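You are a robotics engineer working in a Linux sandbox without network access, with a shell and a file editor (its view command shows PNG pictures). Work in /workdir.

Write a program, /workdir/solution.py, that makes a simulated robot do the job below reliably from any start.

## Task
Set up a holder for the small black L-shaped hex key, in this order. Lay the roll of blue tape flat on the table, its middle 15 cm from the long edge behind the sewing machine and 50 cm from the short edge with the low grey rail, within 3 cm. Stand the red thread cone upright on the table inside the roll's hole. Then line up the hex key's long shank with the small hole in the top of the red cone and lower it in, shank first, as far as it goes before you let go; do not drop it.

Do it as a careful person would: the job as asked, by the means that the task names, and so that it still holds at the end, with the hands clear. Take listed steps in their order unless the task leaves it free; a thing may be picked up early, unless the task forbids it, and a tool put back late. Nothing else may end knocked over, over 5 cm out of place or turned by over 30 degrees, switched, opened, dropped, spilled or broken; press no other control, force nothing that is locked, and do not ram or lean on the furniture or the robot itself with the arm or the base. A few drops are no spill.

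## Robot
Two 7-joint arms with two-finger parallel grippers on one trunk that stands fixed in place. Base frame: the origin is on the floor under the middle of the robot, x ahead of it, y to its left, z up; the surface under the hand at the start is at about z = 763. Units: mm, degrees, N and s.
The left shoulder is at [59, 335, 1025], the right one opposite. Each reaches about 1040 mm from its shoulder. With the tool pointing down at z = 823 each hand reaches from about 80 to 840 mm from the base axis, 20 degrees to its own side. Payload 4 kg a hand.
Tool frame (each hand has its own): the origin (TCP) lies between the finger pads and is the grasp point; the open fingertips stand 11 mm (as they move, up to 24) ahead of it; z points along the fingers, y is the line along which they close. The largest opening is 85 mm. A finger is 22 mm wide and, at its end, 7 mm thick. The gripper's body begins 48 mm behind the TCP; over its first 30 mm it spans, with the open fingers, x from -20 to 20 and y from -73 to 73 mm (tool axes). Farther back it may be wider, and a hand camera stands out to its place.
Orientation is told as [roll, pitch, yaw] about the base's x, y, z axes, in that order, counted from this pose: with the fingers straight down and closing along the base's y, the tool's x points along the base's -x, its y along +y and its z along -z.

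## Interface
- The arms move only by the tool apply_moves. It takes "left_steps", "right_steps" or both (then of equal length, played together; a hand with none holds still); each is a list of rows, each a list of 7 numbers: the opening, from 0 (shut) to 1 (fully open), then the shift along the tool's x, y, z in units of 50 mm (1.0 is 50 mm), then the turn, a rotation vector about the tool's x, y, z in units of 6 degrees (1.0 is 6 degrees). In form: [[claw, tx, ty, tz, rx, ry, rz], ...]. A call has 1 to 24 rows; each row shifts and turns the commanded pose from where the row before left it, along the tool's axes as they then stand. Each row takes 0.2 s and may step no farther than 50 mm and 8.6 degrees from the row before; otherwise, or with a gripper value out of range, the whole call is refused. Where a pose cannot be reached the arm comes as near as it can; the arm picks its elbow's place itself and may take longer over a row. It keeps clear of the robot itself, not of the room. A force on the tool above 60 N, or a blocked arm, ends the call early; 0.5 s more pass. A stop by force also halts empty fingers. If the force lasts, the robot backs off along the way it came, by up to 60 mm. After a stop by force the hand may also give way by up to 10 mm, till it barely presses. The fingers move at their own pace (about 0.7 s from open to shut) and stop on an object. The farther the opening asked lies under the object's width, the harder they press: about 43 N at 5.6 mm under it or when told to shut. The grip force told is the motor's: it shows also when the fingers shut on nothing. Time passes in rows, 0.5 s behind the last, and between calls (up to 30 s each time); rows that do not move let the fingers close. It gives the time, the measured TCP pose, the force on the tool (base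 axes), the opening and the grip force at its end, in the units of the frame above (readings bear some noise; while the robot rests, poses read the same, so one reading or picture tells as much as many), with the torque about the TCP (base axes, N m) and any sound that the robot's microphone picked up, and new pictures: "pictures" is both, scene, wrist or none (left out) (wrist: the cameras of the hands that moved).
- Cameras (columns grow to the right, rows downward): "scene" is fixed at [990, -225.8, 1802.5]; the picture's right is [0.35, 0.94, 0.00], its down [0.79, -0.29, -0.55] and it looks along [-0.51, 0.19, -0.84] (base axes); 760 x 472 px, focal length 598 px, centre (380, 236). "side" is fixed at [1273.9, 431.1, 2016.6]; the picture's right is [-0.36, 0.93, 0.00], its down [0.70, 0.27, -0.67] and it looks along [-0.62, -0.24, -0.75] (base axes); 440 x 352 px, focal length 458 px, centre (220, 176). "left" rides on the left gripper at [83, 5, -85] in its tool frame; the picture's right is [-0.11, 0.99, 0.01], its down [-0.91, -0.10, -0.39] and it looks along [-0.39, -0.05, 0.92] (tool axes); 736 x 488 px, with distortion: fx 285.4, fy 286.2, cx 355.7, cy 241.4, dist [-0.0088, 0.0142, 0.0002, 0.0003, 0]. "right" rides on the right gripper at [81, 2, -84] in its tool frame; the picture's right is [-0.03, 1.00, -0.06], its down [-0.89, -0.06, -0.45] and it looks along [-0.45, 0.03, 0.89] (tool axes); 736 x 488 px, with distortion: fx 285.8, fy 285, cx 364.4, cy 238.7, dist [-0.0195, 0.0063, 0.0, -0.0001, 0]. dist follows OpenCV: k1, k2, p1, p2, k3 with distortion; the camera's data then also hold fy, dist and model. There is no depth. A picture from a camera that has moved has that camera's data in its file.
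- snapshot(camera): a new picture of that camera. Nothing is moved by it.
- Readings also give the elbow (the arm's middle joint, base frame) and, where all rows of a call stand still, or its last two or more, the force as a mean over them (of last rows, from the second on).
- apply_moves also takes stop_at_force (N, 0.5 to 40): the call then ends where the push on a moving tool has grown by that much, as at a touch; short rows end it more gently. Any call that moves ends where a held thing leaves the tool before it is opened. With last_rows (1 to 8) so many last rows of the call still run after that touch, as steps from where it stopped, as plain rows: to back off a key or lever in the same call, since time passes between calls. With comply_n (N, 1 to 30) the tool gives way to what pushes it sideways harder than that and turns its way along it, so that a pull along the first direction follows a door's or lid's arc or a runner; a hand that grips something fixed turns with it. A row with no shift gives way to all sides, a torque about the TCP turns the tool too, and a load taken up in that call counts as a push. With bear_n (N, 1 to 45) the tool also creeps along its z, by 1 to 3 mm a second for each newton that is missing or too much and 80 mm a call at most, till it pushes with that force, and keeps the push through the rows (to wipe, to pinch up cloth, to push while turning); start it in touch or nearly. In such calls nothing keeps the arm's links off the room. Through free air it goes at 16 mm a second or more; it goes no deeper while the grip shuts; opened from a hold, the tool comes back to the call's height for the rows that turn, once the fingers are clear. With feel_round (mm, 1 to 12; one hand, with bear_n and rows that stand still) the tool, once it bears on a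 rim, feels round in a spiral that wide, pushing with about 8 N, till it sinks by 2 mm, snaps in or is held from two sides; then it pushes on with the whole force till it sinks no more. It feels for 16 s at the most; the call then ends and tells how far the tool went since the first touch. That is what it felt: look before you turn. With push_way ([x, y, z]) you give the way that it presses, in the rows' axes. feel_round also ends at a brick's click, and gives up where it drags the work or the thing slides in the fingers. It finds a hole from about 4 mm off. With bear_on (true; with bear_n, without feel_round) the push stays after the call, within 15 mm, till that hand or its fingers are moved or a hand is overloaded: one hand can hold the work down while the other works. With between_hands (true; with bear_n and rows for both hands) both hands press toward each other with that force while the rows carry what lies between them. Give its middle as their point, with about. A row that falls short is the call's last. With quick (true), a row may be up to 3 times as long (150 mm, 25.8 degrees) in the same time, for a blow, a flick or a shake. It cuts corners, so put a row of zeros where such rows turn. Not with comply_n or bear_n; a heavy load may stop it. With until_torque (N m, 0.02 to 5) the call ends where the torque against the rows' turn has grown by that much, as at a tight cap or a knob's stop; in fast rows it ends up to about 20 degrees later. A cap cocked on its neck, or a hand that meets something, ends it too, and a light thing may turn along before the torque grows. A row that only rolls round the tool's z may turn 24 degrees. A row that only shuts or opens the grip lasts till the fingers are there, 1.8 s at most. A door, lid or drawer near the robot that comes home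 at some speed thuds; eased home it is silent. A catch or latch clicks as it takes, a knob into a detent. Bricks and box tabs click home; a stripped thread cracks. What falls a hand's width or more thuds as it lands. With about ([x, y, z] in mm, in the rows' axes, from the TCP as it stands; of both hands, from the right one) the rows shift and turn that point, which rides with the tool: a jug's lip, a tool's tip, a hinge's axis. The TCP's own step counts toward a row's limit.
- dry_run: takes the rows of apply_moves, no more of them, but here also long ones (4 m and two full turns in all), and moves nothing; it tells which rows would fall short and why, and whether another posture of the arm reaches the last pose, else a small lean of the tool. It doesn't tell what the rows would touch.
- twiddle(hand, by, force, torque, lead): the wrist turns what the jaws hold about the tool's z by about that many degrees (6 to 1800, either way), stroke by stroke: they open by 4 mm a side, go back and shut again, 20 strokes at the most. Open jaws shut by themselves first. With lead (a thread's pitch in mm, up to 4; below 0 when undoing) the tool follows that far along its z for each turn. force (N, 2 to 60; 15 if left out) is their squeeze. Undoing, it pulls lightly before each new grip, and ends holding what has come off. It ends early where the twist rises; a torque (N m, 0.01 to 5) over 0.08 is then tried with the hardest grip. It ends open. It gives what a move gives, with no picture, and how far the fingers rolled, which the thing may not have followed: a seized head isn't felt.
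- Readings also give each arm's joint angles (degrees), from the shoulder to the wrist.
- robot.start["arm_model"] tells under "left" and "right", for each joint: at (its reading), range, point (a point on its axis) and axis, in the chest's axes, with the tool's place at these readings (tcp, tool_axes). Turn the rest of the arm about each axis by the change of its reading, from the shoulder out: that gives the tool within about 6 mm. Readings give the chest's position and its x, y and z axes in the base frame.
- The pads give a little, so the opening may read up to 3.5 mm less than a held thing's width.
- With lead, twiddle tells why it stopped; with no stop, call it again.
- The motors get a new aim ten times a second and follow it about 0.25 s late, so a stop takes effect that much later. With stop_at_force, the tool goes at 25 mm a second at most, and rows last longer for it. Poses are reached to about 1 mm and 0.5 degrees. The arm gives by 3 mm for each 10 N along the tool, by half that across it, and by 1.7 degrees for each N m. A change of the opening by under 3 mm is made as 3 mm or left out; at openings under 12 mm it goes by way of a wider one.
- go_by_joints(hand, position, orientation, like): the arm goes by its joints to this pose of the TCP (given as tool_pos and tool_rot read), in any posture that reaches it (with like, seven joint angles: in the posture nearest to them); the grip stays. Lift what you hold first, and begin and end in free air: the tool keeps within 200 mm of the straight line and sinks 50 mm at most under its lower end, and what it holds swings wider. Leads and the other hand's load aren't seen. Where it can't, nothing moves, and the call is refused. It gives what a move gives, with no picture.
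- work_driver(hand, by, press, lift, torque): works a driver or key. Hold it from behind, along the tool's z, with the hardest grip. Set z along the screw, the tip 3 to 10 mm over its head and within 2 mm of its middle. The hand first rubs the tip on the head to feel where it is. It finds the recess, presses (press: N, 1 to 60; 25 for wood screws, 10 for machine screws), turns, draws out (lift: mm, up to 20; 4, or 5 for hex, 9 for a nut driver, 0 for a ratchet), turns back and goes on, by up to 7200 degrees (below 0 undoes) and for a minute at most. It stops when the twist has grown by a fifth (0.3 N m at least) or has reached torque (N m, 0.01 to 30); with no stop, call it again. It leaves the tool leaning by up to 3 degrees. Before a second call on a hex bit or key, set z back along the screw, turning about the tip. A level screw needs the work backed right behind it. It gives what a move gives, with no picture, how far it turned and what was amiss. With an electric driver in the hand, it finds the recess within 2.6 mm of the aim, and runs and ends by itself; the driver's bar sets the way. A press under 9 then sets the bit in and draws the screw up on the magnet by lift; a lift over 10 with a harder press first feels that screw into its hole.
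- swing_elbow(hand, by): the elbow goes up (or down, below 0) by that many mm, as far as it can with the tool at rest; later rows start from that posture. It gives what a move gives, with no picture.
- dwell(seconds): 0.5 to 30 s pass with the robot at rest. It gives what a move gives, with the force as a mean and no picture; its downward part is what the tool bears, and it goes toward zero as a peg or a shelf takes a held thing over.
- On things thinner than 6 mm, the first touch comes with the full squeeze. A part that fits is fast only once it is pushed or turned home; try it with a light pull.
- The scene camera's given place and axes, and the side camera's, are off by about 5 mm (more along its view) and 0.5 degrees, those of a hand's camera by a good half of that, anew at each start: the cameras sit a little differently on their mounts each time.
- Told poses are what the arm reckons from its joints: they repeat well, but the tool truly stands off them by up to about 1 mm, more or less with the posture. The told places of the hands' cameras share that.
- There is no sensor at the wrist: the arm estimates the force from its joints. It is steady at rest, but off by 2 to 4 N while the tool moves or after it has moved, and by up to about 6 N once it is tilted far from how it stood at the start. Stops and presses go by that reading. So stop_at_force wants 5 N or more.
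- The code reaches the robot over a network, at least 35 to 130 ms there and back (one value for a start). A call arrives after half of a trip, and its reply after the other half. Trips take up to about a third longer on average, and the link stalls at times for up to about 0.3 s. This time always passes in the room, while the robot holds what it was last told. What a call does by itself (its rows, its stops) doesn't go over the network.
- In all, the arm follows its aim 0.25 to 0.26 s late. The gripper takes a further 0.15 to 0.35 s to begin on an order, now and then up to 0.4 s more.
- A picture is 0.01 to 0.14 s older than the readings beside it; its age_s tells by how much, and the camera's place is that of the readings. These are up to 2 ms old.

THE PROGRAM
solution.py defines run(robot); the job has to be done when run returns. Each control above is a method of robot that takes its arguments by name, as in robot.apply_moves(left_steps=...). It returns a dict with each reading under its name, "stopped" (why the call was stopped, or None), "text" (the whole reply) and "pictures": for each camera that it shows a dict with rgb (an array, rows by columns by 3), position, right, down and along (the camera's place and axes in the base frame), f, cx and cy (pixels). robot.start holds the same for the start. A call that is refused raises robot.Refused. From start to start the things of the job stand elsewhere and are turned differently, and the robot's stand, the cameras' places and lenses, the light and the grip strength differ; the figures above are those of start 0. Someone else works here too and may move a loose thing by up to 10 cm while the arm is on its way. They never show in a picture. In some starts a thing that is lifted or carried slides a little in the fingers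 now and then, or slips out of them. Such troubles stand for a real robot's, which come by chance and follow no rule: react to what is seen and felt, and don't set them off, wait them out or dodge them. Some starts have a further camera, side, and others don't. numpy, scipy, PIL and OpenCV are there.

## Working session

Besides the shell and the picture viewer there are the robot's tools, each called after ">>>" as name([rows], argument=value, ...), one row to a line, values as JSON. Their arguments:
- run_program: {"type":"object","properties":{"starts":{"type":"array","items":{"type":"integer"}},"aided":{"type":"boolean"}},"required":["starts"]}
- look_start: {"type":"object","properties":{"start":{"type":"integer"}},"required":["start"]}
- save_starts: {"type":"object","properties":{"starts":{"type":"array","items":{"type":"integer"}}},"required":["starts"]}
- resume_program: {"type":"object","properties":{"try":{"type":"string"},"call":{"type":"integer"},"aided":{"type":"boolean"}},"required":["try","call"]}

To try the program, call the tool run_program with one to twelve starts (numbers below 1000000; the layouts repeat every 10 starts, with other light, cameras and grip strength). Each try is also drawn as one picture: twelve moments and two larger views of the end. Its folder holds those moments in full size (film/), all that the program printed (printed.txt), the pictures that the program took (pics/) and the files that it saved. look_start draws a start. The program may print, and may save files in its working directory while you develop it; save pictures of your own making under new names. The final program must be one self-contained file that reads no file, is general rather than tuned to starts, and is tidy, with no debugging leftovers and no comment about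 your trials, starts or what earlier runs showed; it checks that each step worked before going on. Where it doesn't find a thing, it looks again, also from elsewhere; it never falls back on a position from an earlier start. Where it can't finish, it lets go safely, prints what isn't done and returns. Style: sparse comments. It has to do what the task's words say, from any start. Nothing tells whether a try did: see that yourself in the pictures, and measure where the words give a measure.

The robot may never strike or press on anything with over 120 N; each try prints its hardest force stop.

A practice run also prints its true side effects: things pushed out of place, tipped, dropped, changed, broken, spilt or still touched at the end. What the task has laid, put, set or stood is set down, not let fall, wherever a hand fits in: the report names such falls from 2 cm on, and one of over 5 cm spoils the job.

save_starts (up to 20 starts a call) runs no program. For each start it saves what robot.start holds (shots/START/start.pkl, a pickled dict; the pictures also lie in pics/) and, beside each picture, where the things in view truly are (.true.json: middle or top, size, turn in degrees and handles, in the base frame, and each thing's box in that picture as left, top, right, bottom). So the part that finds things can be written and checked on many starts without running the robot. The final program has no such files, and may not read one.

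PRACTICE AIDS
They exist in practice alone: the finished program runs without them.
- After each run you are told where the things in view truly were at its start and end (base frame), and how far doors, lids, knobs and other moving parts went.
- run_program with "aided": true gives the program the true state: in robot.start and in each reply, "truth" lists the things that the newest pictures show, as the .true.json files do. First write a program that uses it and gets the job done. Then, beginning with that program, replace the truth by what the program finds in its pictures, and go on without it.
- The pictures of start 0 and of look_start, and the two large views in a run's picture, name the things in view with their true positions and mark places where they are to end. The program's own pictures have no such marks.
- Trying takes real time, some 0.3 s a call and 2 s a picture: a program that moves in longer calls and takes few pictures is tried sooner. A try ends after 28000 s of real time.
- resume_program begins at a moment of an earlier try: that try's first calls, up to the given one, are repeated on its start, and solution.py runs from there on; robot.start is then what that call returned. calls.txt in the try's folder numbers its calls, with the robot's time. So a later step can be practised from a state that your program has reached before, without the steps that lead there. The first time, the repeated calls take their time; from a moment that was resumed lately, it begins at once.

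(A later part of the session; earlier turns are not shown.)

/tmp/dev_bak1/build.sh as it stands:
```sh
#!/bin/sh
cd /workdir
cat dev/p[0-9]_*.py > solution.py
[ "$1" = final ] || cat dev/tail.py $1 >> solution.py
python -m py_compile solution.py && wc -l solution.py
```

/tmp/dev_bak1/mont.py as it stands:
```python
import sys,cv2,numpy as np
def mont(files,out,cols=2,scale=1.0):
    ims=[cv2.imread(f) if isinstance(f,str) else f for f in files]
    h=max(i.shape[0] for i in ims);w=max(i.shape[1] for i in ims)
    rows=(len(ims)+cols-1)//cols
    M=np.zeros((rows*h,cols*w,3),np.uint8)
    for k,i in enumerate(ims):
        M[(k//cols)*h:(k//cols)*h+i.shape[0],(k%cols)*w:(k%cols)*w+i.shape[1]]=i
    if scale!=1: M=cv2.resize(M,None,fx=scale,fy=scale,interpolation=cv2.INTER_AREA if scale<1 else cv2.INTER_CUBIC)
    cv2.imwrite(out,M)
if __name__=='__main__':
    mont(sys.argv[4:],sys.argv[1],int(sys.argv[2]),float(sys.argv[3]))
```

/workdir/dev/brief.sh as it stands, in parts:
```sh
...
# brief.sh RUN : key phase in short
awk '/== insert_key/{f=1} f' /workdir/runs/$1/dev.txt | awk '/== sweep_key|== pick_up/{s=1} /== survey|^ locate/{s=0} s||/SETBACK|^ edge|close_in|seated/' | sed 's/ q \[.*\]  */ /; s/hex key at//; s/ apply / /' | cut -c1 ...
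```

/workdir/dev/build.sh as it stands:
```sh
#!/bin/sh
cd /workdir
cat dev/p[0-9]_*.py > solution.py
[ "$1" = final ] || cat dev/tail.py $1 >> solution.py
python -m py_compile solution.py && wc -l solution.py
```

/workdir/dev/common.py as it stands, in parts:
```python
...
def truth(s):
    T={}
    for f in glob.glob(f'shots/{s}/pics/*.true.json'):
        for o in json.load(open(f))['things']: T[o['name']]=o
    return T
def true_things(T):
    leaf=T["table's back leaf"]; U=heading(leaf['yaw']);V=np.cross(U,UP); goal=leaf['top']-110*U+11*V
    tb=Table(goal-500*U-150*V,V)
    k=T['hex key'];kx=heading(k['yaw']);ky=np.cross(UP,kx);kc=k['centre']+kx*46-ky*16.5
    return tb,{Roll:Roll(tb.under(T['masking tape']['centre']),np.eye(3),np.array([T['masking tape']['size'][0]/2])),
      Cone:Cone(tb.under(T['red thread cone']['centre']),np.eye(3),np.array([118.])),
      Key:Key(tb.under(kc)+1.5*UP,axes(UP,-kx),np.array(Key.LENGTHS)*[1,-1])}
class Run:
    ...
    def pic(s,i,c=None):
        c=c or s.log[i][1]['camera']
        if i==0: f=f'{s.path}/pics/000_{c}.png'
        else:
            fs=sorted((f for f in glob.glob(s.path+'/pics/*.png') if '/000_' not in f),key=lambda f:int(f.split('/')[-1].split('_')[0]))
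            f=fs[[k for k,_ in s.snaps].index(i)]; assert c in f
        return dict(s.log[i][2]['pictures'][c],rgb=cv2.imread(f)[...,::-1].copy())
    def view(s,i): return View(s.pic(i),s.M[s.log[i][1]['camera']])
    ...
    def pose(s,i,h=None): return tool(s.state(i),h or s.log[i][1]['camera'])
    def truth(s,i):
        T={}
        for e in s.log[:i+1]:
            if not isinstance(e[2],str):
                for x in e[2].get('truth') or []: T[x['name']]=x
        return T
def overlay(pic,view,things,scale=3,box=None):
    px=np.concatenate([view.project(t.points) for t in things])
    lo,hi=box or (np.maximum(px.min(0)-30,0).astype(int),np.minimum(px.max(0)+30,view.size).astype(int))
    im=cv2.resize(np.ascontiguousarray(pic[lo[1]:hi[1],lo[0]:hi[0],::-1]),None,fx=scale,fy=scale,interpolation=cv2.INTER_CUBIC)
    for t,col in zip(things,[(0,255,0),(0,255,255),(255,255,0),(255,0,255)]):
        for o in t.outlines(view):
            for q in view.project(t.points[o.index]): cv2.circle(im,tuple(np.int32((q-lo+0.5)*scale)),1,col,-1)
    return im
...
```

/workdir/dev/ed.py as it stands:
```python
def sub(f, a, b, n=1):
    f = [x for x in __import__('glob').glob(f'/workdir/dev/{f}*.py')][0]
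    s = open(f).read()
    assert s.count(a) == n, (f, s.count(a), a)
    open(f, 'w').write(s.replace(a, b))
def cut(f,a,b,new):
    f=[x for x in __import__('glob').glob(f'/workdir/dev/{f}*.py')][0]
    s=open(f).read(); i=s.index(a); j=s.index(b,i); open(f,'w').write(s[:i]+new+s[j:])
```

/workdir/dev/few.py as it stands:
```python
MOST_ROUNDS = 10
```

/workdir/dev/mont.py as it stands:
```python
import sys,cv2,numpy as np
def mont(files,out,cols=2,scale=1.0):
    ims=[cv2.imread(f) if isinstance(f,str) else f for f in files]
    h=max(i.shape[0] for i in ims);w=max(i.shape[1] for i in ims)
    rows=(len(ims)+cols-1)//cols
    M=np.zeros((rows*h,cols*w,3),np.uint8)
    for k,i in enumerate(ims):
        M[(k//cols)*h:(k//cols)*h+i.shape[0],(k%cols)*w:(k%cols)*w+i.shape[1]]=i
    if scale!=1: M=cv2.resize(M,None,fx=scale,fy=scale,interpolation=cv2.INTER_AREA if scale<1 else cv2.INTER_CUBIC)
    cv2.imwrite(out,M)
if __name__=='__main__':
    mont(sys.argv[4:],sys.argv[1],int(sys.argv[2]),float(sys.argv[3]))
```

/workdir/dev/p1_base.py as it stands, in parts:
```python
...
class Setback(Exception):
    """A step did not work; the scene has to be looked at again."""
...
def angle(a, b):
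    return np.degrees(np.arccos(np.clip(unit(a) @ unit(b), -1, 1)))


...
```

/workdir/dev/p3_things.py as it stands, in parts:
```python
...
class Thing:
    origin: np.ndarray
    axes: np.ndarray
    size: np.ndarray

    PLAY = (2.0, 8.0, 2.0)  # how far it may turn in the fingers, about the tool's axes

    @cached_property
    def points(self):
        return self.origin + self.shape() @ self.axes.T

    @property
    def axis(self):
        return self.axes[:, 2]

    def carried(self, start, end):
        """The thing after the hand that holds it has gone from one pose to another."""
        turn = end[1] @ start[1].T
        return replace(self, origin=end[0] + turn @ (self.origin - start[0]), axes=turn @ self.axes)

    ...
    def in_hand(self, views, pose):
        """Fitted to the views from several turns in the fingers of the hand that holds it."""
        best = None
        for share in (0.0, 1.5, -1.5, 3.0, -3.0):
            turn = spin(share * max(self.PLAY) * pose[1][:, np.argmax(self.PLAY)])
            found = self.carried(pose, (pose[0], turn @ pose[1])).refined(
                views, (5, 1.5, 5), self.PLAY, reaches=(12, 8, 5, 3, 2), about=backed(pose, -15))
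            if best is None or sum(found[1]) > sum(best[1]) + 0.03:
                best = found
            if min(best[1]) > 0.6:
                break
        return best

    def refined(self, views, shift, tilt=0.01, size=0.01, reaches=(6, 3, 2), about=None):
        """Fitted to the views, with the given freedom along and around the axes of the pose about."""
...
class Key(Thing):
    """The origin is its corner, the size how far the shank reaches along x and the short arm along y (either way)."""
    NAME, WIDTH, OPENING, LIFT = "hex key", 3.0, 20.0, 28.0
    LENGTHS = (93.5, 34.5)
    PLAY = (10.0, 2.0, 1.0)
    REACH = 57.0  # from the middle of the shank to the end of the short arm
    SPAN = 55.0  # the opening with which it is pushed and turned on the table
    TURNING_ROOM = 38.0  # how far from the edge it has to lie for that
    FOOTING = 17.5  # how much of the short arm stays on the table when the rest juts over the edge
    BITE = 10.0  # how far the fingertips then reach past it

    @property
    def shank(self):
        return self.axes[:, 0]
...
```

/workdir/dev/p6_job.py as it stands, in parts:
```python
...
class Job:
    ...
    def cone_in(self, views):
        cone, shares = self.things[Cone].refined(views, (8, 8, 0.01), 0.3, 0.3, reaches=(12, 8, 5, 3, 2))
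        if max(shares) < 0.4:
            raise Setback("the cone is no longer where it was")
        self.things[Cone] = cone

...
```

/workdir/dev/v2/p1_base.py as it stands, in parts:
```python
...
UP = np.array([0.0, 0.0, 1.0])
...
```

```bash
cd /workdir && grep -n -B3 -A3 "SETBACK the cone is no" runs/021_start4/dev.txt | cut -c1-220; grep -n -A8 "== pick_up" runs/021_start4/dev.txt | grep -B4 "hold hex" | cut -c1-250; python - <<'EOF'
exec(open('dev/common.py').read())
r=Run('021_start4'); print(r.snaps[20:60])
mont([r.pic(i)['rgb'][...,::-1] for i in (121,122)],'/tmp/m.png',2,1)
EOF
```

```text
164-   #120 apply right t 220.5 [326.4 -92.4 994.2] F [1.4, -0.6, -0.6] w 3.1 27.7 q [-59.  76. -74. 134. -36.  25.  44.]  
165-== lower_key
166- hold hex key at [342.9 -84.3 947.8] size [ 93.9 -34.5] tilt 3.6  ERR [-0.1 -0.3 -1.2] true tilt 84 size 95.0 shares ['0.83', '0.64'] moved [-2.5 -1.2  5. ] [-3.4  2.8 -1.2]
167:!! SETBACK the cone is no longer where it was
168-   #123 apply right t 221.6 [326.7 -92.9 995.3] F [0.9, 0.7, -1.5] w 3.1 27.1 q [-59.  75. -74. 134. -36.  25.  44.]  
169-== recover
170-   #124 go_by left t 224.3 [ 340.4  232.9 1111.8] F [-0.6, -0.4, -1.5] w 85.0 0.0 q [ -1. -16.   2. 113. -23.  69.  40.] dq 3 
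--
123:== pick_up
124-   #91 apply right t 169.0 [192.6 -90.3 772.3] F [-0.2, 0.2, -2.0] w 3.1 27.2 q [ 56.  30.  -6. 138.  15.  12. -78.]  
125-   #92 apply right t 170.2 [192.2 -90.2 790.8] F [1.8, -0.5, -0.8] w 3.1 27.9 q [ 54.  27.  -9. 138.  14.  16. -77.]  
126- hold hex key at [ 207.7 -137.3  783.2] size [ 93.4 -34.5] tilt 84.0  ERR [ 1.7 -0.3  5.2] true tilt 0 size 95.0 shares ['0.94'] moved [ 5.1  4.2 -9.6] [ 6.  -3.9  2.3]
--
--
156:== pick_up
157-   #113 apply right t 205.3 [193.5 -91.3 772.4] F [-0.3, 0.5, 0.1] w 3.1 28.2 q [ 57.  30.  -5. 138.  12.  12. -74.]  
158-   #114 apply right t 206.5 [193.6 -90.6 790.7] F [0.6, -0.2, -0.2] w 3.1 27.5 q [ 55.  27.  -7. 137.  10.  16. -73.]  
159- hold hex key at [ 208.3 -137.9  782.2] size [ 93.9 -34.5] tilt 84.2  ERR [ 1.3 -0.9  4.2] true tilt 0 size 95.0 shares ['0.94'] moved [ 4.2  2.5 -8.6] [ 5.9 -3.9  2.1]
[(69, 'right'), (76, 'right'), (81, 'right'), (85, 'right'), (87, 'right'), (90, 'right'), (93, 'right'), (94, 'right'), (95, 'left'), (103, 'right'), (104, 'left'), (107, 'right'), (109, 'right'), (112, 'right'), (115, 'right'), (118, 'left'), (121, 'right'), (122, 'left'), (125, 'right'), (126, 'left'), (135, 'right'), (136, 'left'), (138, 'right'), (140, 'right'), (143, 'left'), (145, 'left'), (148, 'right'), (150, 'right'), (153, 'left'), (155, 'left'), (157, 'right'), (158, 'left'), (160, 'right'), (162, 'right'), (165, 'left'), (167, 'left'), (170, 'right'), (172, 'right'), (175, 'left'), (177, 'left')]
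```

View /tmp/m.png

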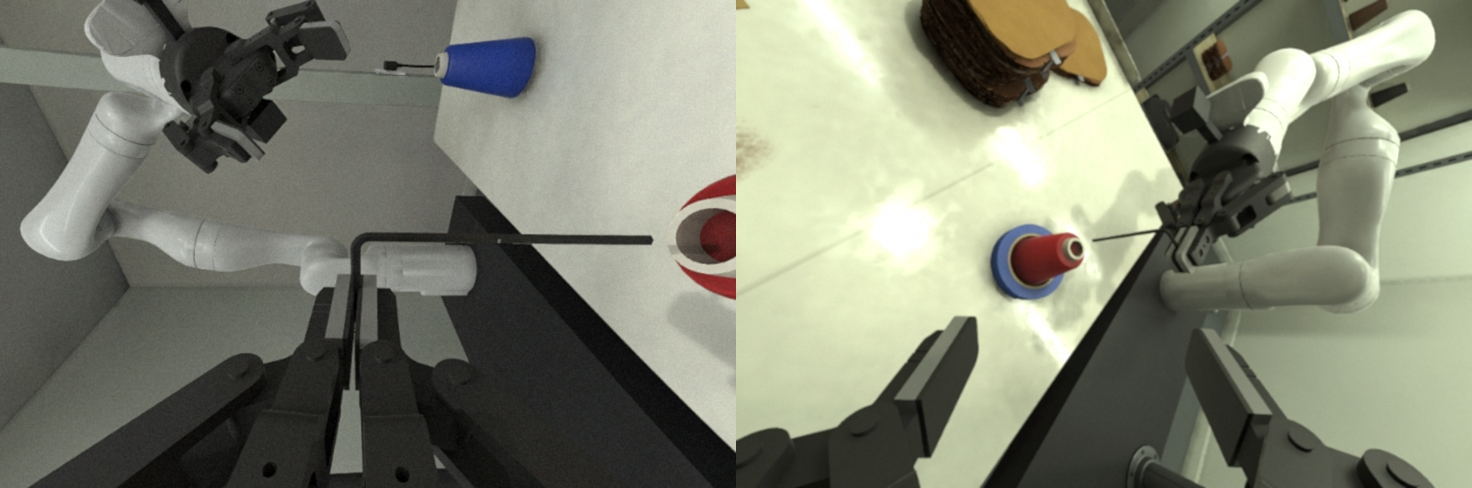

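```bash
cd /workdir && grep -n "goal ERR\|cone_in\|close_in.*hex" runs/021_start4/dev.txt | cut -c1-220; cat > /tmp/t.py <<'EOF'
exec(open('dev/common.py').read())
r=Run('021_start4'); tb,_=true_things(truth(4))
T=r.truth(122); T["table's back leaf"]=truth(4)["table's back leaf"]; th=true_things(T)[1]
print(T['hex key'],r.truth(115)['hex key'],T['red thread cone'],r.M)
cone=replace(th[Cone],roll=th[Roll]); V=[r.view(121),r.view(122)]
for vs in (V,V[:1],V[1:]):
    c,sh=cone.refined(vs,(8,8,0.01),0.3,0.3,reaches=(12,8,5,3,2)); print(c.top-cone.top,sh)
c,sh=cone.refined(V,(8,8,0.01),0.3,0.3,reaches=(12,8,5,3,2))
T=r.truth(115); T["table's back leaf"]=truth(4)["table's back leaf"]; k=true_things(T)[1][Key]; k=replace(k,origin=k.origin+UP*18.5)
mont([overlay(r.pic(121)['rgb'],V[0],[c,cone],3,(np.array([600,150]),np.array([736,320]))),overlay(r.pic(122)['rgb'],V[1],[c,cone],4),overlay(r.pic(115)['rgb'],r.view(115),[k],2)],'/tmp/m.png',3,1)
EOF
python /tmp/t.py
```

```text
14:goal ERR [-1.8  0.3 -0.8] [(array([ 0.5, -0.9,  3. ]), np.float64(0.9358974358974359)), (array([-2.8,  0.1,  2. ]), np.float64(0.8333333333333334))]
96: close_in True hex key at [ 467.8 -275.2  760.2] size [ 93.6 -34.7] tilt 90.0  ERR [-0.2  1.8  0.2] true tilt 0 size 95.0
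122: close_in True hex key at [ 205.1 -134.   758.7] size [ 93.4 -34.5] tilt 90.0  ERR [-0.9 -1.  -1.3] true tilt 0 size 95.0
155: close_in True hex key at [ 205.8 -136.9  758.7] size [ 93.9 -34.5] tilt 90.0  ERR [-0.2 -0.9 -1.3] true tilt 0 size 95.0
162: cone_in red cone at [361.4 -81.8 816.2] size [118.] tilt 0.0  ERR [ 1.4  0.2 -0.8] true tilt 0 size 68.0
{'name': 'hex key', 'centre': [343.0, -84.0, 949.0], 'size': [95.0, 36.0, 3.0], 'yaw': 118.0, 'tilt': 84, 'foot_top_z': [900.0, 997.0], 'handles': [[359.0, -84.0, 940.0]]} {'name': 'hex key', 'centre': [207.0, -137.0, 778.0], 'size': [95.0, 36.0, 3.0], 'yaw': 88.0, 'tilt': 0, 'foot_top_z': [776.0, 779.0], 'handles': [[223.0, -147.0, 778.0]]} {'name': 'red thread cone', 'centre': [360.0, -82.0, 817.0], 'size': [68.0, 68.0, 118.0], 'yaw': -136.0, 'tilt': 0, 'foot_top_z': [758.0, 877.0]} {'left': array([-2.55, -0.07,  2.11]), 'right': array([ 0.46, -0.87,  2.98])}
[-0.62  1.64  0.13] [np.float64(0.323943661971831), np.float64(0.675)]
[-0.82  1.71  0.02] [np.float64(0.3150684931506849)]
[2.06 1.6  0.02] [np.float64(0.875)]
```

View /tmp/m.png

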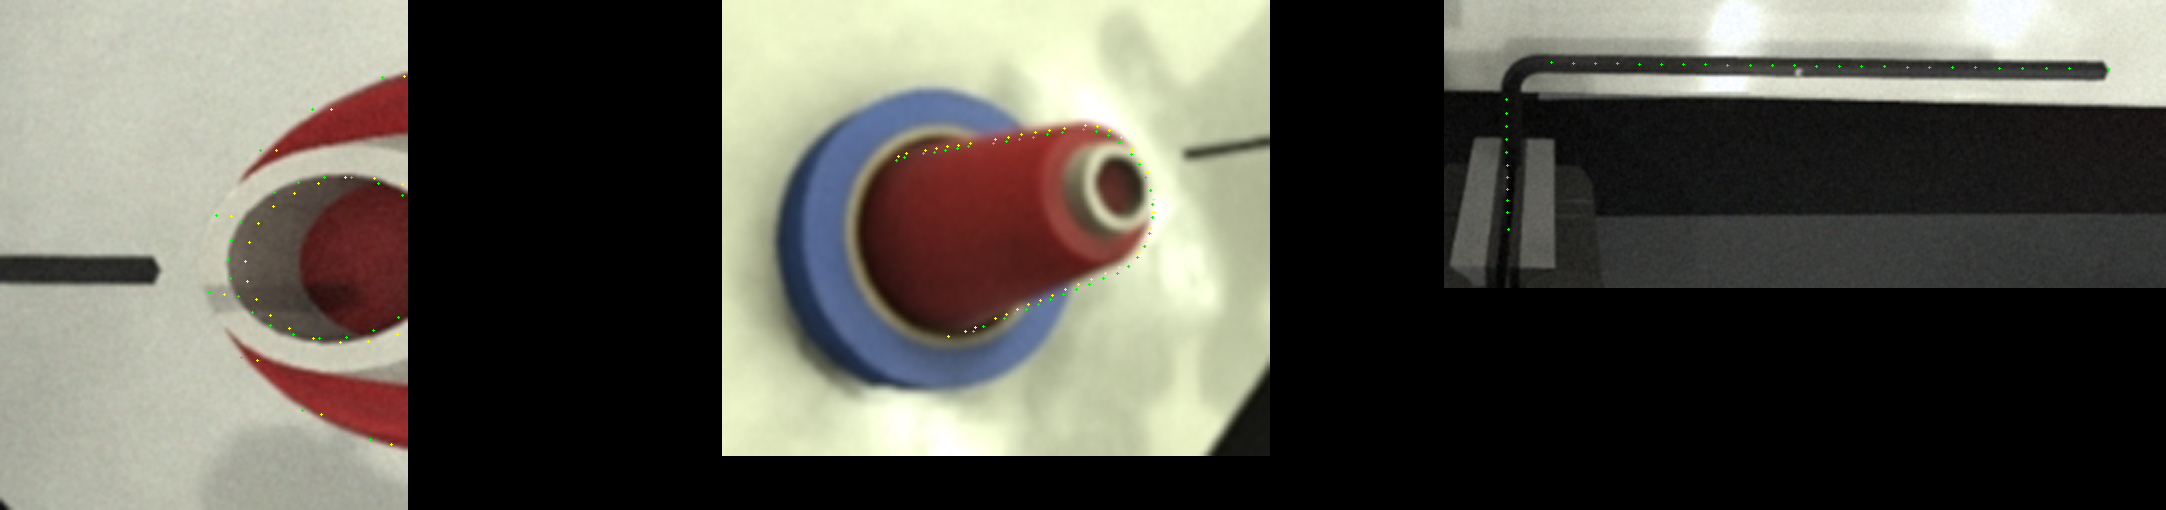

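```bash
cd /workdir && cat > /tmp/e.py <<'EOF'
exec(open('dev/ed.py').read())
sub('p3',"    PLAY = (2.0, 8.0, 2.0)  # how far it may turn in the fingers, about the tool's axes\n","    SLIP, PLAY = (5.0, 1.5, 5.0), (2.0, 8.0, 2.0)  # in the fingers, along and about the tool's axes\n")
sub('p3',"views, (5, 1.5, 5), self.PLAY","views, self.SLIP, self.PLAY")
sub('p3',"    PLAY = (10.0, 2.0, 1.0)\n","    SLIP, PLAY = (1.5, 0.7, 1.5), (10.0, 2.0, 1.0)\n")
sub('p6','''        if max(shares) < 0.4:
            raise Setback("the cone is no''','''        if max(shares) < 0.25:
            raise Setback("the cone is no''')
EOF
python /tmp/e.py; cat > /tmp/t.py <<'EOF'
exec(open('dev/common.py').read())
r=Run('021_start4')
T=r.truth(115); T["table's back leaf"]=truth(4)["table's back leaf"]; k=true_things(T)[1][Key]; k=replace(k,origin=k.origin+UP*18.5)
f,sh=k.in_hand([r.view(115)],r.pose(115)); print(f.origin-k.origin,f.tip-k.tip,sh)
k=f.carried(r.pose(115),r.pose(121))
for V in ([r.view(121),r.view(122)],[r.view(121)]):
    f,sh=k.in_hand(V,r.pose(121)); print(f.origin+46*f.shank+16.5*f.arm-r.truth(122)['hex key']['centre'],angle(f.shank,-UP),sh)
EOF
python /tmp/t.py; dev/build.sh dev/few.py
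```

```text
[-0.09 -0.73  0.19] [-0.57 -0.7  -0.76] [np.float64(0.8888888888888888)]
[-0.2  -0.08 -1.26] 4.448199307191439 [np.float64(0.8333333333333334), np.float64(0.7777777777777778)]
[-0.55  0.3  -1.36] 5.278844088285908 [np.float64(0.8055555555555556)]
1801 solution.py
```

>>> run_program(starts=[20,21,24,26,22,28], aided=true)

```text
start 20: the program ran to its end; ended at 285 s after 150 calls; force stops 0; side effects: none; picture: runs/026_start20/film.png
truly, at the start (base frame, mm): masking tape middle [488.0, 192.0, 775.0], turned 116.0 degrees; table's back leaf top [391.0, 80.0, 763.0], turned 95.0 degrees; red thread cone middle [327.0, 84.0, 822.0], turned 39.0 degrees; hex key middle [551.0, -67.0, 764.0], turned -113.0 degrees; brown patch middle [697.0, -169.0, 865.0], its own corners [[767.0, -223.0, 865.0], [738.0, -90.0, 865.0], [628.0, -114.0, 865.0], [657.0, -247.0, 865.0]], 100% lying open; brown patch middle [699.0, -169.0, 862.0], its own corners [[767.0, -222.0, 862.0], [746.0, -95.0, 862.0], [635.0, -109.0, 862.0], [652.0, -243.0, 862.0]], 100% lying open; brown patch middle [700.0, -169.0, 864.0], its own corners [[762.0, -232.0, 864.0], [757.0, -103.0, 864.0], [639.0, -106.0, 864.0], [650.0, -241.0, 864.0]], 100% lying open; tied bundle of patches middle [696.0, -170.0, 847.0], turned 96.0 degrees; tied bundle of patches middle [698.0, -167.0, 816.0], turned 98.0 degrees; tied bundle of patches middle [696.0, -166.0, 781.0], turned 97.0 degrees; blue thread cone middle [400.0, 334.0, 822.0], turned 102.0 degrees; foot pressure knob middle [853.0, 76.0, 1034.0], turned to 0.0 degrees (shut -180.0, open 180.0); foot lifter lever middle [795.0, 81.0, 878.0], turned to 80.0 degrees (shut 0.0, open 80.0)
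truly, at the end (base frame, mm): masking tape middle [406.0, -30.0, 775.0], turned 114.0 degrees; table's back leaf top [391.0, 80.0, 763.0], turned 95.0 degrees; red thread cone middle [406.0, -30.0, 822.0], turned 38.0 degrees; hex key middle [380.0, -29.0, 837.0], turned 1.0 degrees; blue thread cone middle [400.0, 334.0, 822.0], turned 102.0 degrees; brown thread cone middle [566.0, 526.0, 849.0], turned 95.0 degrees; brown patch middle [697.0, -169.0, 865.0], its own corners [[767.0, -223.0, 865.0], [738.0, -90.0, 865.0], [628.0, -114.0, 865.0], [657.0, -247.0, 865.0]], 100% lying open; brown patch middle [699.0, -169.0, 862.0], its own corners [[767.0, -222.0, 862.0], [746.0, -95.0, 862.0], [635.0, -109.0, 862.0], [652.0, -243.0, 862.0]], 100% lying open; brown patch middle [700.0, -169.0, 864.0], its own corners [[762.0, -232.0, 864.0], [757.0, -103.0, 864.0], [639.0, -106.0, 864.0], [650.0, -241.0, 864.0]], 100% lying open; brown patch middle [695.0, -361.0, 781.0], its own corners [[725.0, -444.0, 781.0], [771.0, -316.0, 781.0], [665.0, -278.0, 781.0], [619.0, -406.0, 781.0]], 100% lying open; tied bundle of patches middle [696.0, -170.0, 847.0], turned 96.0 degrees; brown patch middle [697.0, -363.0, 780.0], its own corners [[731.0, -444.0, 780.0], [770.0, -314.0, 780.0], [656.0, -286.0, 780.0], [623.0, -411.0, 780.0]], 100% lying open
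truly, parts that move: foot pressure knob turns from -180 (shut) to 180 (open) degrees: 0 at the start, 0 to 0 on the way, 0 at the end; foot lifter lever turns from 0 (shut) to 80 (open) degrees: 80 at the start, 80 to 80 on the way, 80 at the end; presser foot slides from 0 (shut) to 12 (open) mm: 12 at the start, 12 to 12 on the way, 12 at the end; bobbin slide plate slides from 0 (shut) to 50 (open) mm: 0 at the start, 0 to 0 on the way, 0 at the end
The holder is set up, with the key in it.

start 21: the program ran to its end; ended at 426 s after 230 calls; force stops 0; side effects: none; picture: runs/026_start21/film.png
truly, at the start (base frame, mm): masking tape middle [706.0, -33.0, 765.0], turned -5.0 degrees; table's back leaf top [739.0, 37.0, 752.0], turned 45.0 degrees; red thread cone middle [803.0, 217.0, 811.0], turned 128.0 degrees; hex key middle [413.0, -147.0, 753.0], turned 124.0 degrees
truly, at the end (base frame, mm): masking tape middle [670.0, -47.0, 765.0], turned -3.0 degrees; table's back leaf top [739.0, 37.0, 752.0], turned 45.0 degrees; red thread cone middle [671.0, -47.0, 811.0], turned 128.0 degrees; hex key middle [667.0, -23.0, 826.0], turned -81.0 degrees; blue thread cone middle [957.0, 207.0, 811.0], turned 86.0 degrees; brown patch middle [597.0, -480.0, 768.0], its own corners [[553.0, -556.0, 768.0], [680.0, -509.0, 768.0], [641.0, -403.0, 768.0], [513.0, -451.0, 768.0]], 100% lying open; brown patch middle [597.0, -482.0, 767.0], its own corners [[557.0, -560.0, 767.0], [681.0, -507.0, 767.0], [629.0, -401.0, 767.0], [512.0, -457.0, 767.0]], 100% lying open; brown patch middle [746.0, -357.0, 856.0], its own corners [[749.0, -446.0, 856.0], [832.0, -338.0, 856.0], [743.0, -269.0, 856.0], [660.0, -377.0, 856.0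]], 100% lying open; tied bundle of patches middle [599.0, -483.0, 759.0], turned 17.0 degrees; brown patch middle [746.0, -359.0, 854.0], its own corners [[750.0, -445.0, 853.0], [834.0, -347.0, 854.0], [751.0, -271.0, 854.0], [659.0, -370.0, 854.0]], 100% lying open; brown patch middle [747.0, -360.0, 855.0], its own corners [[739.0, -448.0, 855.0], [834.0, -360.0, 855.0], [756.0, -272.0, 855.0], [660.0, -368.0, 855.0]], 100% lying open; tied bundle of patches middle [744.0, -357.0, 837.0], turned 46.0 degrees
truly, parts that move: foot lifter lever turns from 0 (shut) to 80 (open) degrees: 80 at the start, 80 to 80 on the way, 80 at the end; foot pressure knob turns from -180 (shut) to 180 (open) degrees: 0 at the start, 0 to 0 on the way, 0 at the end; thread take-up lever turns from -2 (shut) to 58 (open) degrees: 0 at the start, 0 to 0 on the way, 0 at the end; presser foot slides from 0 (shut) to 12 (open) mm: 12 at the start, 12 to 12 on the way, 12 at the end
Setback: the hex key does not stay in place
The holder is set up, with the key in it.

start 24: the program ran to its end; ended at 131 s after 74 calls; force stops 0; side effects: none; picture: runs/026_start24/film.png
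truly, at the start (base frame, mm): masking tape middle [293.0, -53.0, 770.0], turned -156.0 degrees; table's back leaf top [357.0, 28.0, 758.0], turned 87.0 degrees; red thread cone middle [294.0, 283.0, 817.0], turned -136.0 degrees; hex key middle [468.0, -277.0, 760.0], turned 127.0 degrees; brown patch middle [629.0, -258.0, 863.0], its own corners [[690.0, -321.0, 863.0], [679.0, -186.0, 863.0], [567.0, -195.0, 863.0], [578.0, -331.0, 863.0]], 100% lying open; brown patch middle [630.0, -259.0, 860.0], its own corners [[691.0, -321.0, 860.0], [686.0, -191.0, 860.0], [574.0, -191.0, 860.0], [573.0, -327.0, 860.0]], 100% lying open; brown patch middle [631.0, -259.0, 861.0], its own corners [[684.0, -330.0, 861.0], [696.0, -201.0, 861.0], [578.0, -189.0, 861.0], [572.0, -324.0, 861.0]], 100% lying open; tied bundle of patches middle [627.0, -259.0, 844.0], turned 89.0 degrees; tied bundle of patches middle [630.0, -257.0, 812.0], turned 90.0 degrees; foot lifter lever middle [758.0, -23.0, 873.0], turned to 80.0 degrees (shut 0.0, open 80.0); foot pressure knob middle [815.0, -36.0, 1030.0], turned to 0.0 degrees (shut -180.0, open 180.0); tied bundle of patches middle [628.0, -256.0, 777.0], turned 90.0 degrees; blue thread cone middle [407.0, 281.0, 817.0], turned 90.0 degrees; thread take-up lever middle [885.0, -26.0, 990.0], turned to 0.0 degrees (shut -2.0, open 58.0)
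truly, at the end (base frame, mm): masking tape middle [361.0, -83.0, 770.0], turned -156.0 degrees; table's back leaf top [357.0, 28.0, 758.0], turned 87.0 degrees; red thread cone middle [360.0, -83.0, 817.0], turned -136.0 degrees; hex key middle [468.0, -277.0, 760.0], turned 127.0 degrees; blue thread cone middle [407.0, 281.0, 817.0], turned 90.0 degrees; brown thread cone middle [588.0, 448.0, 844.0], turned 87.0 degrees; brown patch middle [629.0, -258.0, 863.0], its own corners [[690.0, -321.0, 863.0], [679.0, -186.0, 863.0], [567.0, -195.0, 863.0], [578.0, -331.0, 863.0]], 100% lying open; brown patch middle [630.0, -259.0, 860.0], its own corners [[691.0, -321.0, 860.0], [686.0, -191.0, 860.0], [574.0, -191.0, 860.0], [573.0, -327.0, 860.0]], 100% lying open; brown patch middle [631.0, -259.0, 861.0], its own corners [[684.0, -330.0, 861.0], [696.0, -201.0, 861.0], [578.0, -189.0, 861.0], [572.0, -324.0, 861.0]], 100% lying open; brown patch middle [601.0, -449.0, 775.0], its own corners [[620.0, -535.0, 775.0], [682.0, -414.0, 775.0], [582.0, -363.0, 775.0], [520.0, -484.0, 775.0]], 100% lying open; brown patch middle [603.0, -451.0, 773.0], its own corners [[626.0, -536.0, 773.0], [682.0, -412.0, 773.0], [572.0, -369.0, 773.0], [523.0, -489.0, 773.0]], 100% lying open; tied bundle of patches middle [627.0, -259.0, 844.0], turned 89.0 degrees
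truly, parts that move: foot lifter lever turns from 0 (shut) to 80 (open) degrees: 80 at the start, 80 to 80 on the way, 80 at the end; foot pressure knob turns from -180 (shut) to 180 (open) degrees: 0 at the start, 0 to 0 on the way, 0 at the end; thread take-up lever turns from -2 (shut) to 58 (open) degrees: 0 at the start, 0 to 0 on the way, 0 at the end; presser foot slides from 0 (shut) to 12 (open) mm: 12 at the start, 12 to 12 on the way, 12 at the end
Setback: there is no way to take the hex key where it is
Setback: there is no way to take the hex key where it is
Setback: there is no way to take the hex key where it is
Setback: there is no way to take the hex key where it is
Setback: there is no way to take the hex key where it is
Setback: there is no way to take the hex key where it is
Setback: there is no way to take the hex key where it is
Setback: there is no way to take the hex key where it is
Not done: lowering the key into the cone

start 26: the program ran to its end; ended at 363 s after 194 calls; force stops 0; side effects: none; picture: runs/026_start26/film.png
truly, at the start (base frame, mm): masking tape middle [338.0, 21.0, 766.0], turned -111.0 degrees; table's back leaf top [360.0, 65.0, 755.0], turned 88.0 degrees; red thread cone middle [452.0, 156.0, 814.0], turned -100.0 degrees; hex key middle [461.0, -204.0, 756.0], turned -125.0 degrees; blue thread cone middle [394.0, 324.0, 814.0], turned 128.0 degrees; brown patch middle [636.0, -217.0, 856.0], its own corners [[699.0, -279.0, 856.0], [685.0, -144.0, 856.0], [573.0, -155.0, 856.0], [587.0, -290.0, 856.0]], 100% lying open; brown patch middle [638.0, -218.0, 854.0], its own corners [[699.0, -278.0, 854.0], [693.0, -149.0, 854.0], [580.0, -151.0, 854.0], [582.0, -286.0, 854.0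]], 100% lying open; brown patch middle [639.0, -218.0, 855.0], its own corners [[693.0, -288.0, 855.0], [702.0, -158.0, 855.0], [585.0, -148.0, 855.0], [581.0, -284.0, 855.0]], 100% lying open; tied bundle of patches middle [634.0, -218.0, 836.0], turned 89.0 degrees; tied bundle of patches middle [637.0, -216.0, 804.0], turned 91.0 degrees; tied bundle of patches middle [635.0, -214.0, 772.0], turned 91.0 degrees; brown thread cone middle [584.0, 488.0, 841.0], turned 88.0 degrees; winder latch middle [837.0, 231.0, 1016.0], turned to 0.0 degrees (shut 0.0, open 22.0); gold bobbin middle [838.0, 207.0, 1019.0], turned 88.0 degrees; foot pressure knob middle [819.0, 9.0, 1026.0], turned to 0.0 degrees (shut -180.0, open 180.0)
truly, at the end (base frame, mm): masking tape middle [364.0, -52.0, 766.0], turned -110.0 degrees; table's back leaf top [360.0, 65.0, 755.0], turned 88.0 degrees; red thread cone middle [363.0, -52.0, 814.0], turned -100.0 degrees; hex key middle [384.0, -67.0, 829.0], turned 152.0 degrees; blue thread cone middle [394.0, 324.0, 814.0], turned 128.0 degrees; brown thread cone middle [584.0, 488.0, 841.0], turned 88.0 degrees; brown patch middle [612.0, -408.0, 772.0], its own corners [[633.0, -494.0, 772.0], [693.0, -372.0, 772.0], [591.0, -322.0, 772.0], [532.0, -444.0, 772.0]], 100% lying open; brown patch middle [636.0, -217.0, 856.0], its own corners [[699.0, -279.0, 856.0], [685.0, -144.0, 856.0], [573.0, -155.0, 856.0], [587.0, -290.0, 856.0]], 100% lying open; brown patch middle [613.0, -410.0, 770.0], its own corners [[638.0, -494.0, 770.0], [692.0, -370.0, 770.0], [581.0, -329.0, 770.0], [535.0, -450.0, 770.0]], 100% lying open; brown patch middle [638.0, -218.0, 854.0], its own corners [[699.0, -278.0, 854.0], [693.0, -149.0, 854.0],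 [580.0, -151.0, 854.0], [582.0, -286.0, 854.0]], 100% lying open; brown patch middle [639.0, -218.0, 855.0], its own corners [[693.0, -288.0, 855.0], [702.0, -158.0, 855.0], [585.0, -148.0, 855.0], [581.0, -284.0, 855.0]], 100% lying open; tied bundle of patches middle [634.0, -218.0, 836.0], turned 89.0 degrees; tied bundle of patches middle [616.0, -409.0, 762.0], turned 61.0 degrees
truly, parts that move: winder latch turns from 0 (shut) to 22 (open) degrees: 0 at the start, 0 to 0 on the way, 0 at the end; foot pressure knob turns from -180 (shut) to 180 (open) degrees: 0 at the start, 0 to 0 on the way, 0 at the end; foot lifter lever turns from 0 (shut) to 80 (open) degrees: 80 at the start, 80 to 80 on the way, 80 at the end; bobbin slide plate slides from 0 (shut) to 50 (open) mm: 0 at the start, 0 to 0 on the way, 0 at the end; presser foot slides from 0 (shut) to 12 (open) mm: 12 at the start, 12 to 12 on the way, 12 at the end
The holder is set up, with the key in it.

start 22: the program ran to its end; ended at 296 s after 159 calls; force stops 0; side effects: none; picture: runs/026_start22/film.png
truly, at the start (base frame, mm): masking tape middle [476.0, 206.0, 768.0], turned 108.0 degrees; table's back leaf top [362.0, 120.0, 757.0], turned 89.0 degrees; red thread cone middle [331.0, 270.0, 816.0], turned 120.0 degrees; hex key middle [332.0, -113.0, 758.0], turned -104.0 degrees; blue thread cone middle [386.0, 380.0, 816.0], turned 117.0 degrees; brown thread cone middle [579.0, 548.0, 843.0], turned 89.0 degrees; brown patch middle [643.0, -156.0, 859.0], its own corners [[708.0, -217.0, 859.0], [691.0, -82.0, 859.0], [580.0, -96.0, 859.0], [596.0, -230.0, 859.0]], 100% lying open; brown patch middle [645.0, -157.0, 856.0], its own corners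 [[708.0, -216.0, 856.0], [699.0, -87.0, 856.0], [586.0, -91.0, 856.0], [591.0, -226.0, 856.0]], 100% lying open; brown patch middle [646.0, -157.0, 858.0], its own corners [[702.0, -226.0, 858.0], [709.0, -96.0, 858.0], [591.0, -88.0, 858.0], [589.0, -224.0, 858.0]], 100% lying open; winder latch middle [836.0, 295.0, 1019.0], turned to 0.0 degrees (shut 0.0, open 22.0); gold bobbin middle [838.0, 271.0, 1021.0], turned 89.0 degrees; tied bundle of patches middle [641.0, -157.0, 839.0], turned 91.0 degrees
truly, at the end (base frame, mm): masking tape middle [370.0, 9.0, 768.0], turned 107.0 degrees; table's back leaf top [362.0, 120.0, 757.0], turned 89.0 degrees; red thread cone middle [370.0, 8.0, 816.0], turned 119.0 degrees; hex key middle [344.0, 7.0, 831.0], turned -1.0 degrees; blue thread cone middle [386.0, 380.0, 816.0], turned 117.0 degrees; brown patch middle [623.0, -348.0, 775.0], its own corners [[645.0, -433.0, 775.0], [703.0, -311.0, 775.0], [601.0, -263.0, 775.0], [543.0, -385.0, 776.0]], 100% lying open; brown patch middle [624.0, -350.0, 774.0], its own corners [[650.0, -434.0, 774.0], [702.0, -309.0, 774.0], [591.0, -269.0, 774.0], [546.0, -391.0, 774.0]], 100% lying open; brown thread cone middle [579.0, 548.0, 843.0], turned 89.0 degrees; brown patch middle [643.0, -156.0, 859.0], its own corners [[708.0, -217.0, 859.0], [691.0, -82.0, 859.0], [580.0, -96.0, 859.0], [596.0, -230.0, 859.0]], 100% lying open; brown patch middle [645.0, -157.0, 856.0], its own corners [[708.0, -216.0, 856.0], [699.0, -87.0, 856.0], [586.0, -91.0, 856.0], [591.0, -226.0, 856.0]], 100% lying open; brown patch middle [646.0, -157.0, 858.0], its own corners [[702.0, -226.0, 858.0], [709.0, -96.0, 858.0], [591.0, -88.0, 858.0], [589.0, -224.0, 858.0]], 100% lying open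; tied bundle of patches middle [627.0, -349.0, 765.0], turned 62.0 degrees; tied bundle of patches middle [641.0, -157.0, 839.0], turned 91.0 degrees
truly, parts that move: winder latch turns from 0 (shut) to 22 (open) degrees: 0 at the start, 0 to 0 on the way, 0 at the end; foot lifter lever turns from 0 (shut) to 80 (open) degrees: 80 at the start, 80 to 80 on the way, 80 at the end; foot pressure knob turns from -180 (shut) to 180 (open) degrees: 0 at the start, 0 to 0 on the way, 0 at the end; presser foot slides from 0 (shut) to 12 (open) mm: 12 at the start, 12 to 12 on the way, 12 at the end
The holder is set up, with the key in it.

start 28: the program ran to its end; ended at 401 s after 233 calls; force stops 0; side effects: none; picture: runs/026_start28/film.png
truly, at the start (base frame, mm): masking tape middle [370.0, 212.0, 764.0], turned 72.0 degrees; table's back leaf top [388.0, 94.0, 752.0], turned 88.0 degrees; red thread cone middle [390.0, 89.0, 811.0], turned -96.0 degrees; hex key middle [350.0, -187.0, 753.0], turned -61.0 degrees; blue thread cone middle [426.0, 343.0, 811.0], turned 78.0 degrees; brown patch middle [657.0, -193.0, 860.0], its own corners [[720.0, -255.0, 859.0], [707.0, -120.0, 859.0], [595.0, -130.0, 860.0], [607.0, -265.0, 860.0]], 100% lying open; brown patch middle [657.0, -193.0, 857.0], its own corners [[717.0, -255.0, 857.0], [714.0, -126.0, 857.0], [602.0, -125.0, 857.0], [600.0, -260.0, 857.0]], 100% lying open; brown patch middle [660.0, -193.0, 858.0], its own corners [[713.0, -263.0, 858.0], [724.0, -134.0, 858.0], [607.0, -122.0, 858.0], [601.0, -258.0, 858.0]], 100% lying open; tied bundle of patches middle [658.0, -193.0, 840.0], turned 89.0 degrees
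truly, at the end (base frame, mm): masking tape middle [392.0, -16.0, 764.0], turned 74.0 degrees; table's back leaf top [388.0, 94.0, 752.0], turned 88.0 degrees; red thread cone middle [392.0, -14.0, 811.0], turned -123.0 degrees; hex key middle [368.0, -13.0, 827.0], turned -2.0 degrees; blue thread cone middle [427.0, 341.0, 811.0], turned 84.0 degrees; brown thread cone middle [619.0, 514.0, 838.0], turned 88.0 degrees; brown patch middle [633.0, -383.0, 770.0], its own corners [[653.0, -469.0, 770.0], [714.0, -348.0, 770.0], [614.0, -297.0, 770.0], [552.0, -418.0, 770.0]], 100% lying open; brown patch middle [657.0, -193.0, 860.0], its own corners [[720.0, -255.0, 859.0], [707.0, -120.0, 859.0], [595.0, -130.0, 860.0], [607.0, -265.0, 860.0]], 100% lying open; brown patch middle [635.0, -384.0, 769.0], its own corners [[658.0, -469.0, 769.0], [714.0, -346.0, 769.0], [604.0, -303.0, 769.0], [555.0, -423.0, 769.0]], 100% lying open; brown patch middle [657.0, -193.0, 857.0], its own corners [[717.0, -255.0, 857.0], [714.0, -126.0, 857.0], [602.0, -125.0, 857.0], [600.0, -260.0, 857.0]], 100% lying open
truly, parts that move: foot lifter lever turns from 0 (shut) to 80 (open) degrees: 80 at the start, 80 to 80 on the way, 80 at the end; foot pressure knob turns from -180 (shut) to 180 (open) degrees: 0 at the start, 0 to 0 on the way, 0 at the end; main tension knob turns from -180 (shut) to 180 (open) degrees: 0 at the start, 0 to 0 on the way, 0 at the end
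Setback: there is no way to take the red cone where it is
Setback: the red cone does not come down on the table
The holder is set up, with the key in it.
```

```bash
cd /workdir && for s in 20 21 26 22 28; do echo "--- $s"; grep -E "^ edge|SETBACK|== (sweep|pick_up|lay|stand|insert|put_as)|close_in False" runs/026_start$s/dev.txt | awk '/^ edge/{e=$0; next} {if(e!="")print e; e=""; print}' | sed 's/hex key at.*size \[/[/' | cut -c1-100 | tr '\n' ';' | sed 's/== //g; s/  */ /g; s/footing/V/g; s/askew/a/g; s/ key / /g'; echo; done
```

```text
--- 20
lay_roll; edge 0.0 ERR -4.3 U 412 V 251.2 a -152.4;sweep_key; edge 0.0 ERR -4.0 U 459 V 234.3 a -76.4;sweep_key; edge 0.0 ERR -3.8 U 497 V 282.3 a 1.5;sweep_key; edge 0.0 ERR -3.8 U 495 V 11.2 a -0.2;lay_roll;pick_up;stand_cone;pick_up;insert_key; edge 0.0 ERR -3.8 U 496 V 12.0 a -0.1;pick_up;
--- 21
lay_roll; edge 0.0 ERR -2.3 U 272 V -4.0 a 100.3;sweep_key; edge -0.1 ERR -2.4 U 250 V -4.2 a 179.8; close_in False [93.3 34.5] tilt 90.0 ERR [-65.9 -7.4 1.2] true tilt 0 size 95.0; edge -1.0 ERR -3.3 U 238 V 10.4 a -130.4; close_in False [ 93.1 -33.9] tilt 90.0 ERR [ 1.1 -1. 1.2] true tilt 0 size 95.0; edge -1.0 ERR -3.3 U 252 V -3.5 a 179.8; close_in False [90.2 29.5] tilt 90.0 ERR [-64.3 -5.6 1.2] true tilt 0 size 95.0; edge -1.0 ERR -3.3 U 239 V 10.5 a -130.3; close_in False [ 93. -33.9] tilt 90.0 ERR [ 1.4 -0.8 1.2] true tilt 0 size 95.0; edge -1.0 ERR -3.3 U 255 V -3.7 a 179.9; close_in False [90.3 34.5] tilt 90.0 ERR [-62.7 -3.5 1.2] true tilt 0 size 95.0; edge -1.0 ERR -3.3 U 238 V 10.3 a -130.4; close_in False [ 92.9 -33.9] tilt 90.0 ERR [ 1.1 -1. 1.2] true tilt 0 size 95.0;!! SETBACK the hex does not stay in place;lay_roll; edge -1.0 ERR -3.3 U 254 V -3.7 a 179.9; close_in False [93.4 34.5] tilt 90.0 ERR [-62.9 -3.9 1.2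] true tilt 0 size 95.0; edge -1.1 ERR -3.4 U 239 V 10.3 a -130.4; close_in False [ 93. -33.8] tilt 90.0 ERR [ 1.2 -0.8 1.2] true tilt 0 size 95.0; edge -1.1 ERR -3.4 U 248 V -3.4 a 179.8; close_in False [93.5 34.5] tilt 90.0 ERR [-67.1 -8.5 1.2] true tilt 0 size 95.0; edge -1.1 ERR -3.4 U 238 V 10.4 a -130.4; close_in False [ 93. -33.9] tilt 90.0 ERR [ 1. -1. 1.2] true tilt 0 size 95.0; edge -1.1 ERR -3.4 U 238 V 5.1 a 49.1;sweep_key; edge 0.8 ERR -1.5 U 211 V 38.4 a -134.3;sweep_key; edge -1.7 ERR -4.0 U 265 V 31.1 a -67.1;sweep_key; edge 1.0 ERR -1.4 U 193 V 75.0 a -0.7;sweep_key; edge 1.0 ERR -1.3 U 295 V 19.1 a -0.2;lay_roll;pick_up;stand_cone;pick_up;insert_key; edge -0.8 ERR -3.0 U 296 V 19.6 a -0.2;pick_up;
--- 26
lay_roll; edge 0.0 ERR -3.5 U 317 V 208.0 a -147.1; close_in False [ 94.6 -36.4] tilt 90.0 ERR [-6.1 -4.1 0.3] true tilt 0 size 95.0; edge 0.0 ERR -3.5 U 317 V 209.7 a -147.0;sweep_key; edge -9.3 ERR -12.7 U 365 V 210.7 a -73.3;sweep_key; edge -9.3 ERR -12.7 U 404 V 250.8 a 0.4;sweep_key; edge 1.6 ERR -1.8 U 402 V 48.1 a 1.8;sweep_key; edge 1.6 ERR -1.8 U 401 V 9.1 a -0.9;lay_roll;pick_up;stand_cone; close_in False red cone at [451.9 155.4 813.8] size [118.] tilt 0.0 ERR [-0.1 -0.6 -0.2] true tilt;pick_up;put_aside;stand_cone;pick_up;insert_key; edge 1.3 ERR -2.1 U 404 V 9.1 a -1.1;pick_up;
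--- 22
lay_roll; edge 0.0 ERR -1.3 U 336 V 88.5 a -166.9; close_in False [ 92.8 -33.7] tilt 90.0 ERR [-66.6 25.8 0.6] true tilt 0 size 95.0; edge -0.5 ERR -1.7 U 315 V 154.2 a -164.5; close_in False [ 93. -35.] tilt 90.0 ERR [-0.1 -0.4 -0.8] true tilt 0 size 95.0; edge -0.3 ERR -1.5 U 316 V 154.6 a -164.6;sweep_key; edge -1.2 ERR -2.6 U 365 V 125.3 a -82.2;sweep_key; edge -0.5 ERR -2.2 U 404 V 170.9 a -0.9;sweep_key; edge -0.5 ERR -2.2 U 403 V 15.4 a -0.1;lay_roll;pick_up;stand_cone;pick_up;insert_key; edge -0.9 ERR -2.6 U 403 V 16.5 a -0.1;pick_up;
--- 28
lay_roll; edge 1.1 ERR -3.9 U 281 V 125.4 a 148.2;sweep_key; edge 0.2 ERR -4.2 U 335 V 147.5 a 72.0;sweep_key; edge 0.3 ERR -3.7 U 378 V 132.7 a 67.2;sweep_key; edge 1.1 ERR -2.6 U 406 V 93.4 a -0.2;sweep_key; edge 1.1 ERR -2.6 U 406 V 19.9 a -0.3;lay_roll;pick_up;stand_cone; close_in False red cone at [404.3 177.2 766.8] size [118.] tilt 110.9 ERR [ -7.7 17.2 -49.2] true;!! SETBACK there is no way to take the red cone where it is;stand_cone;pick_up;put_aside;!! SETBACK the red cone does not come down on the table;stand_cone;pick_up;insert_key; edge -0.2 ERR -3.9 U 407 V 20.5 a -0.3;pick_up;
```

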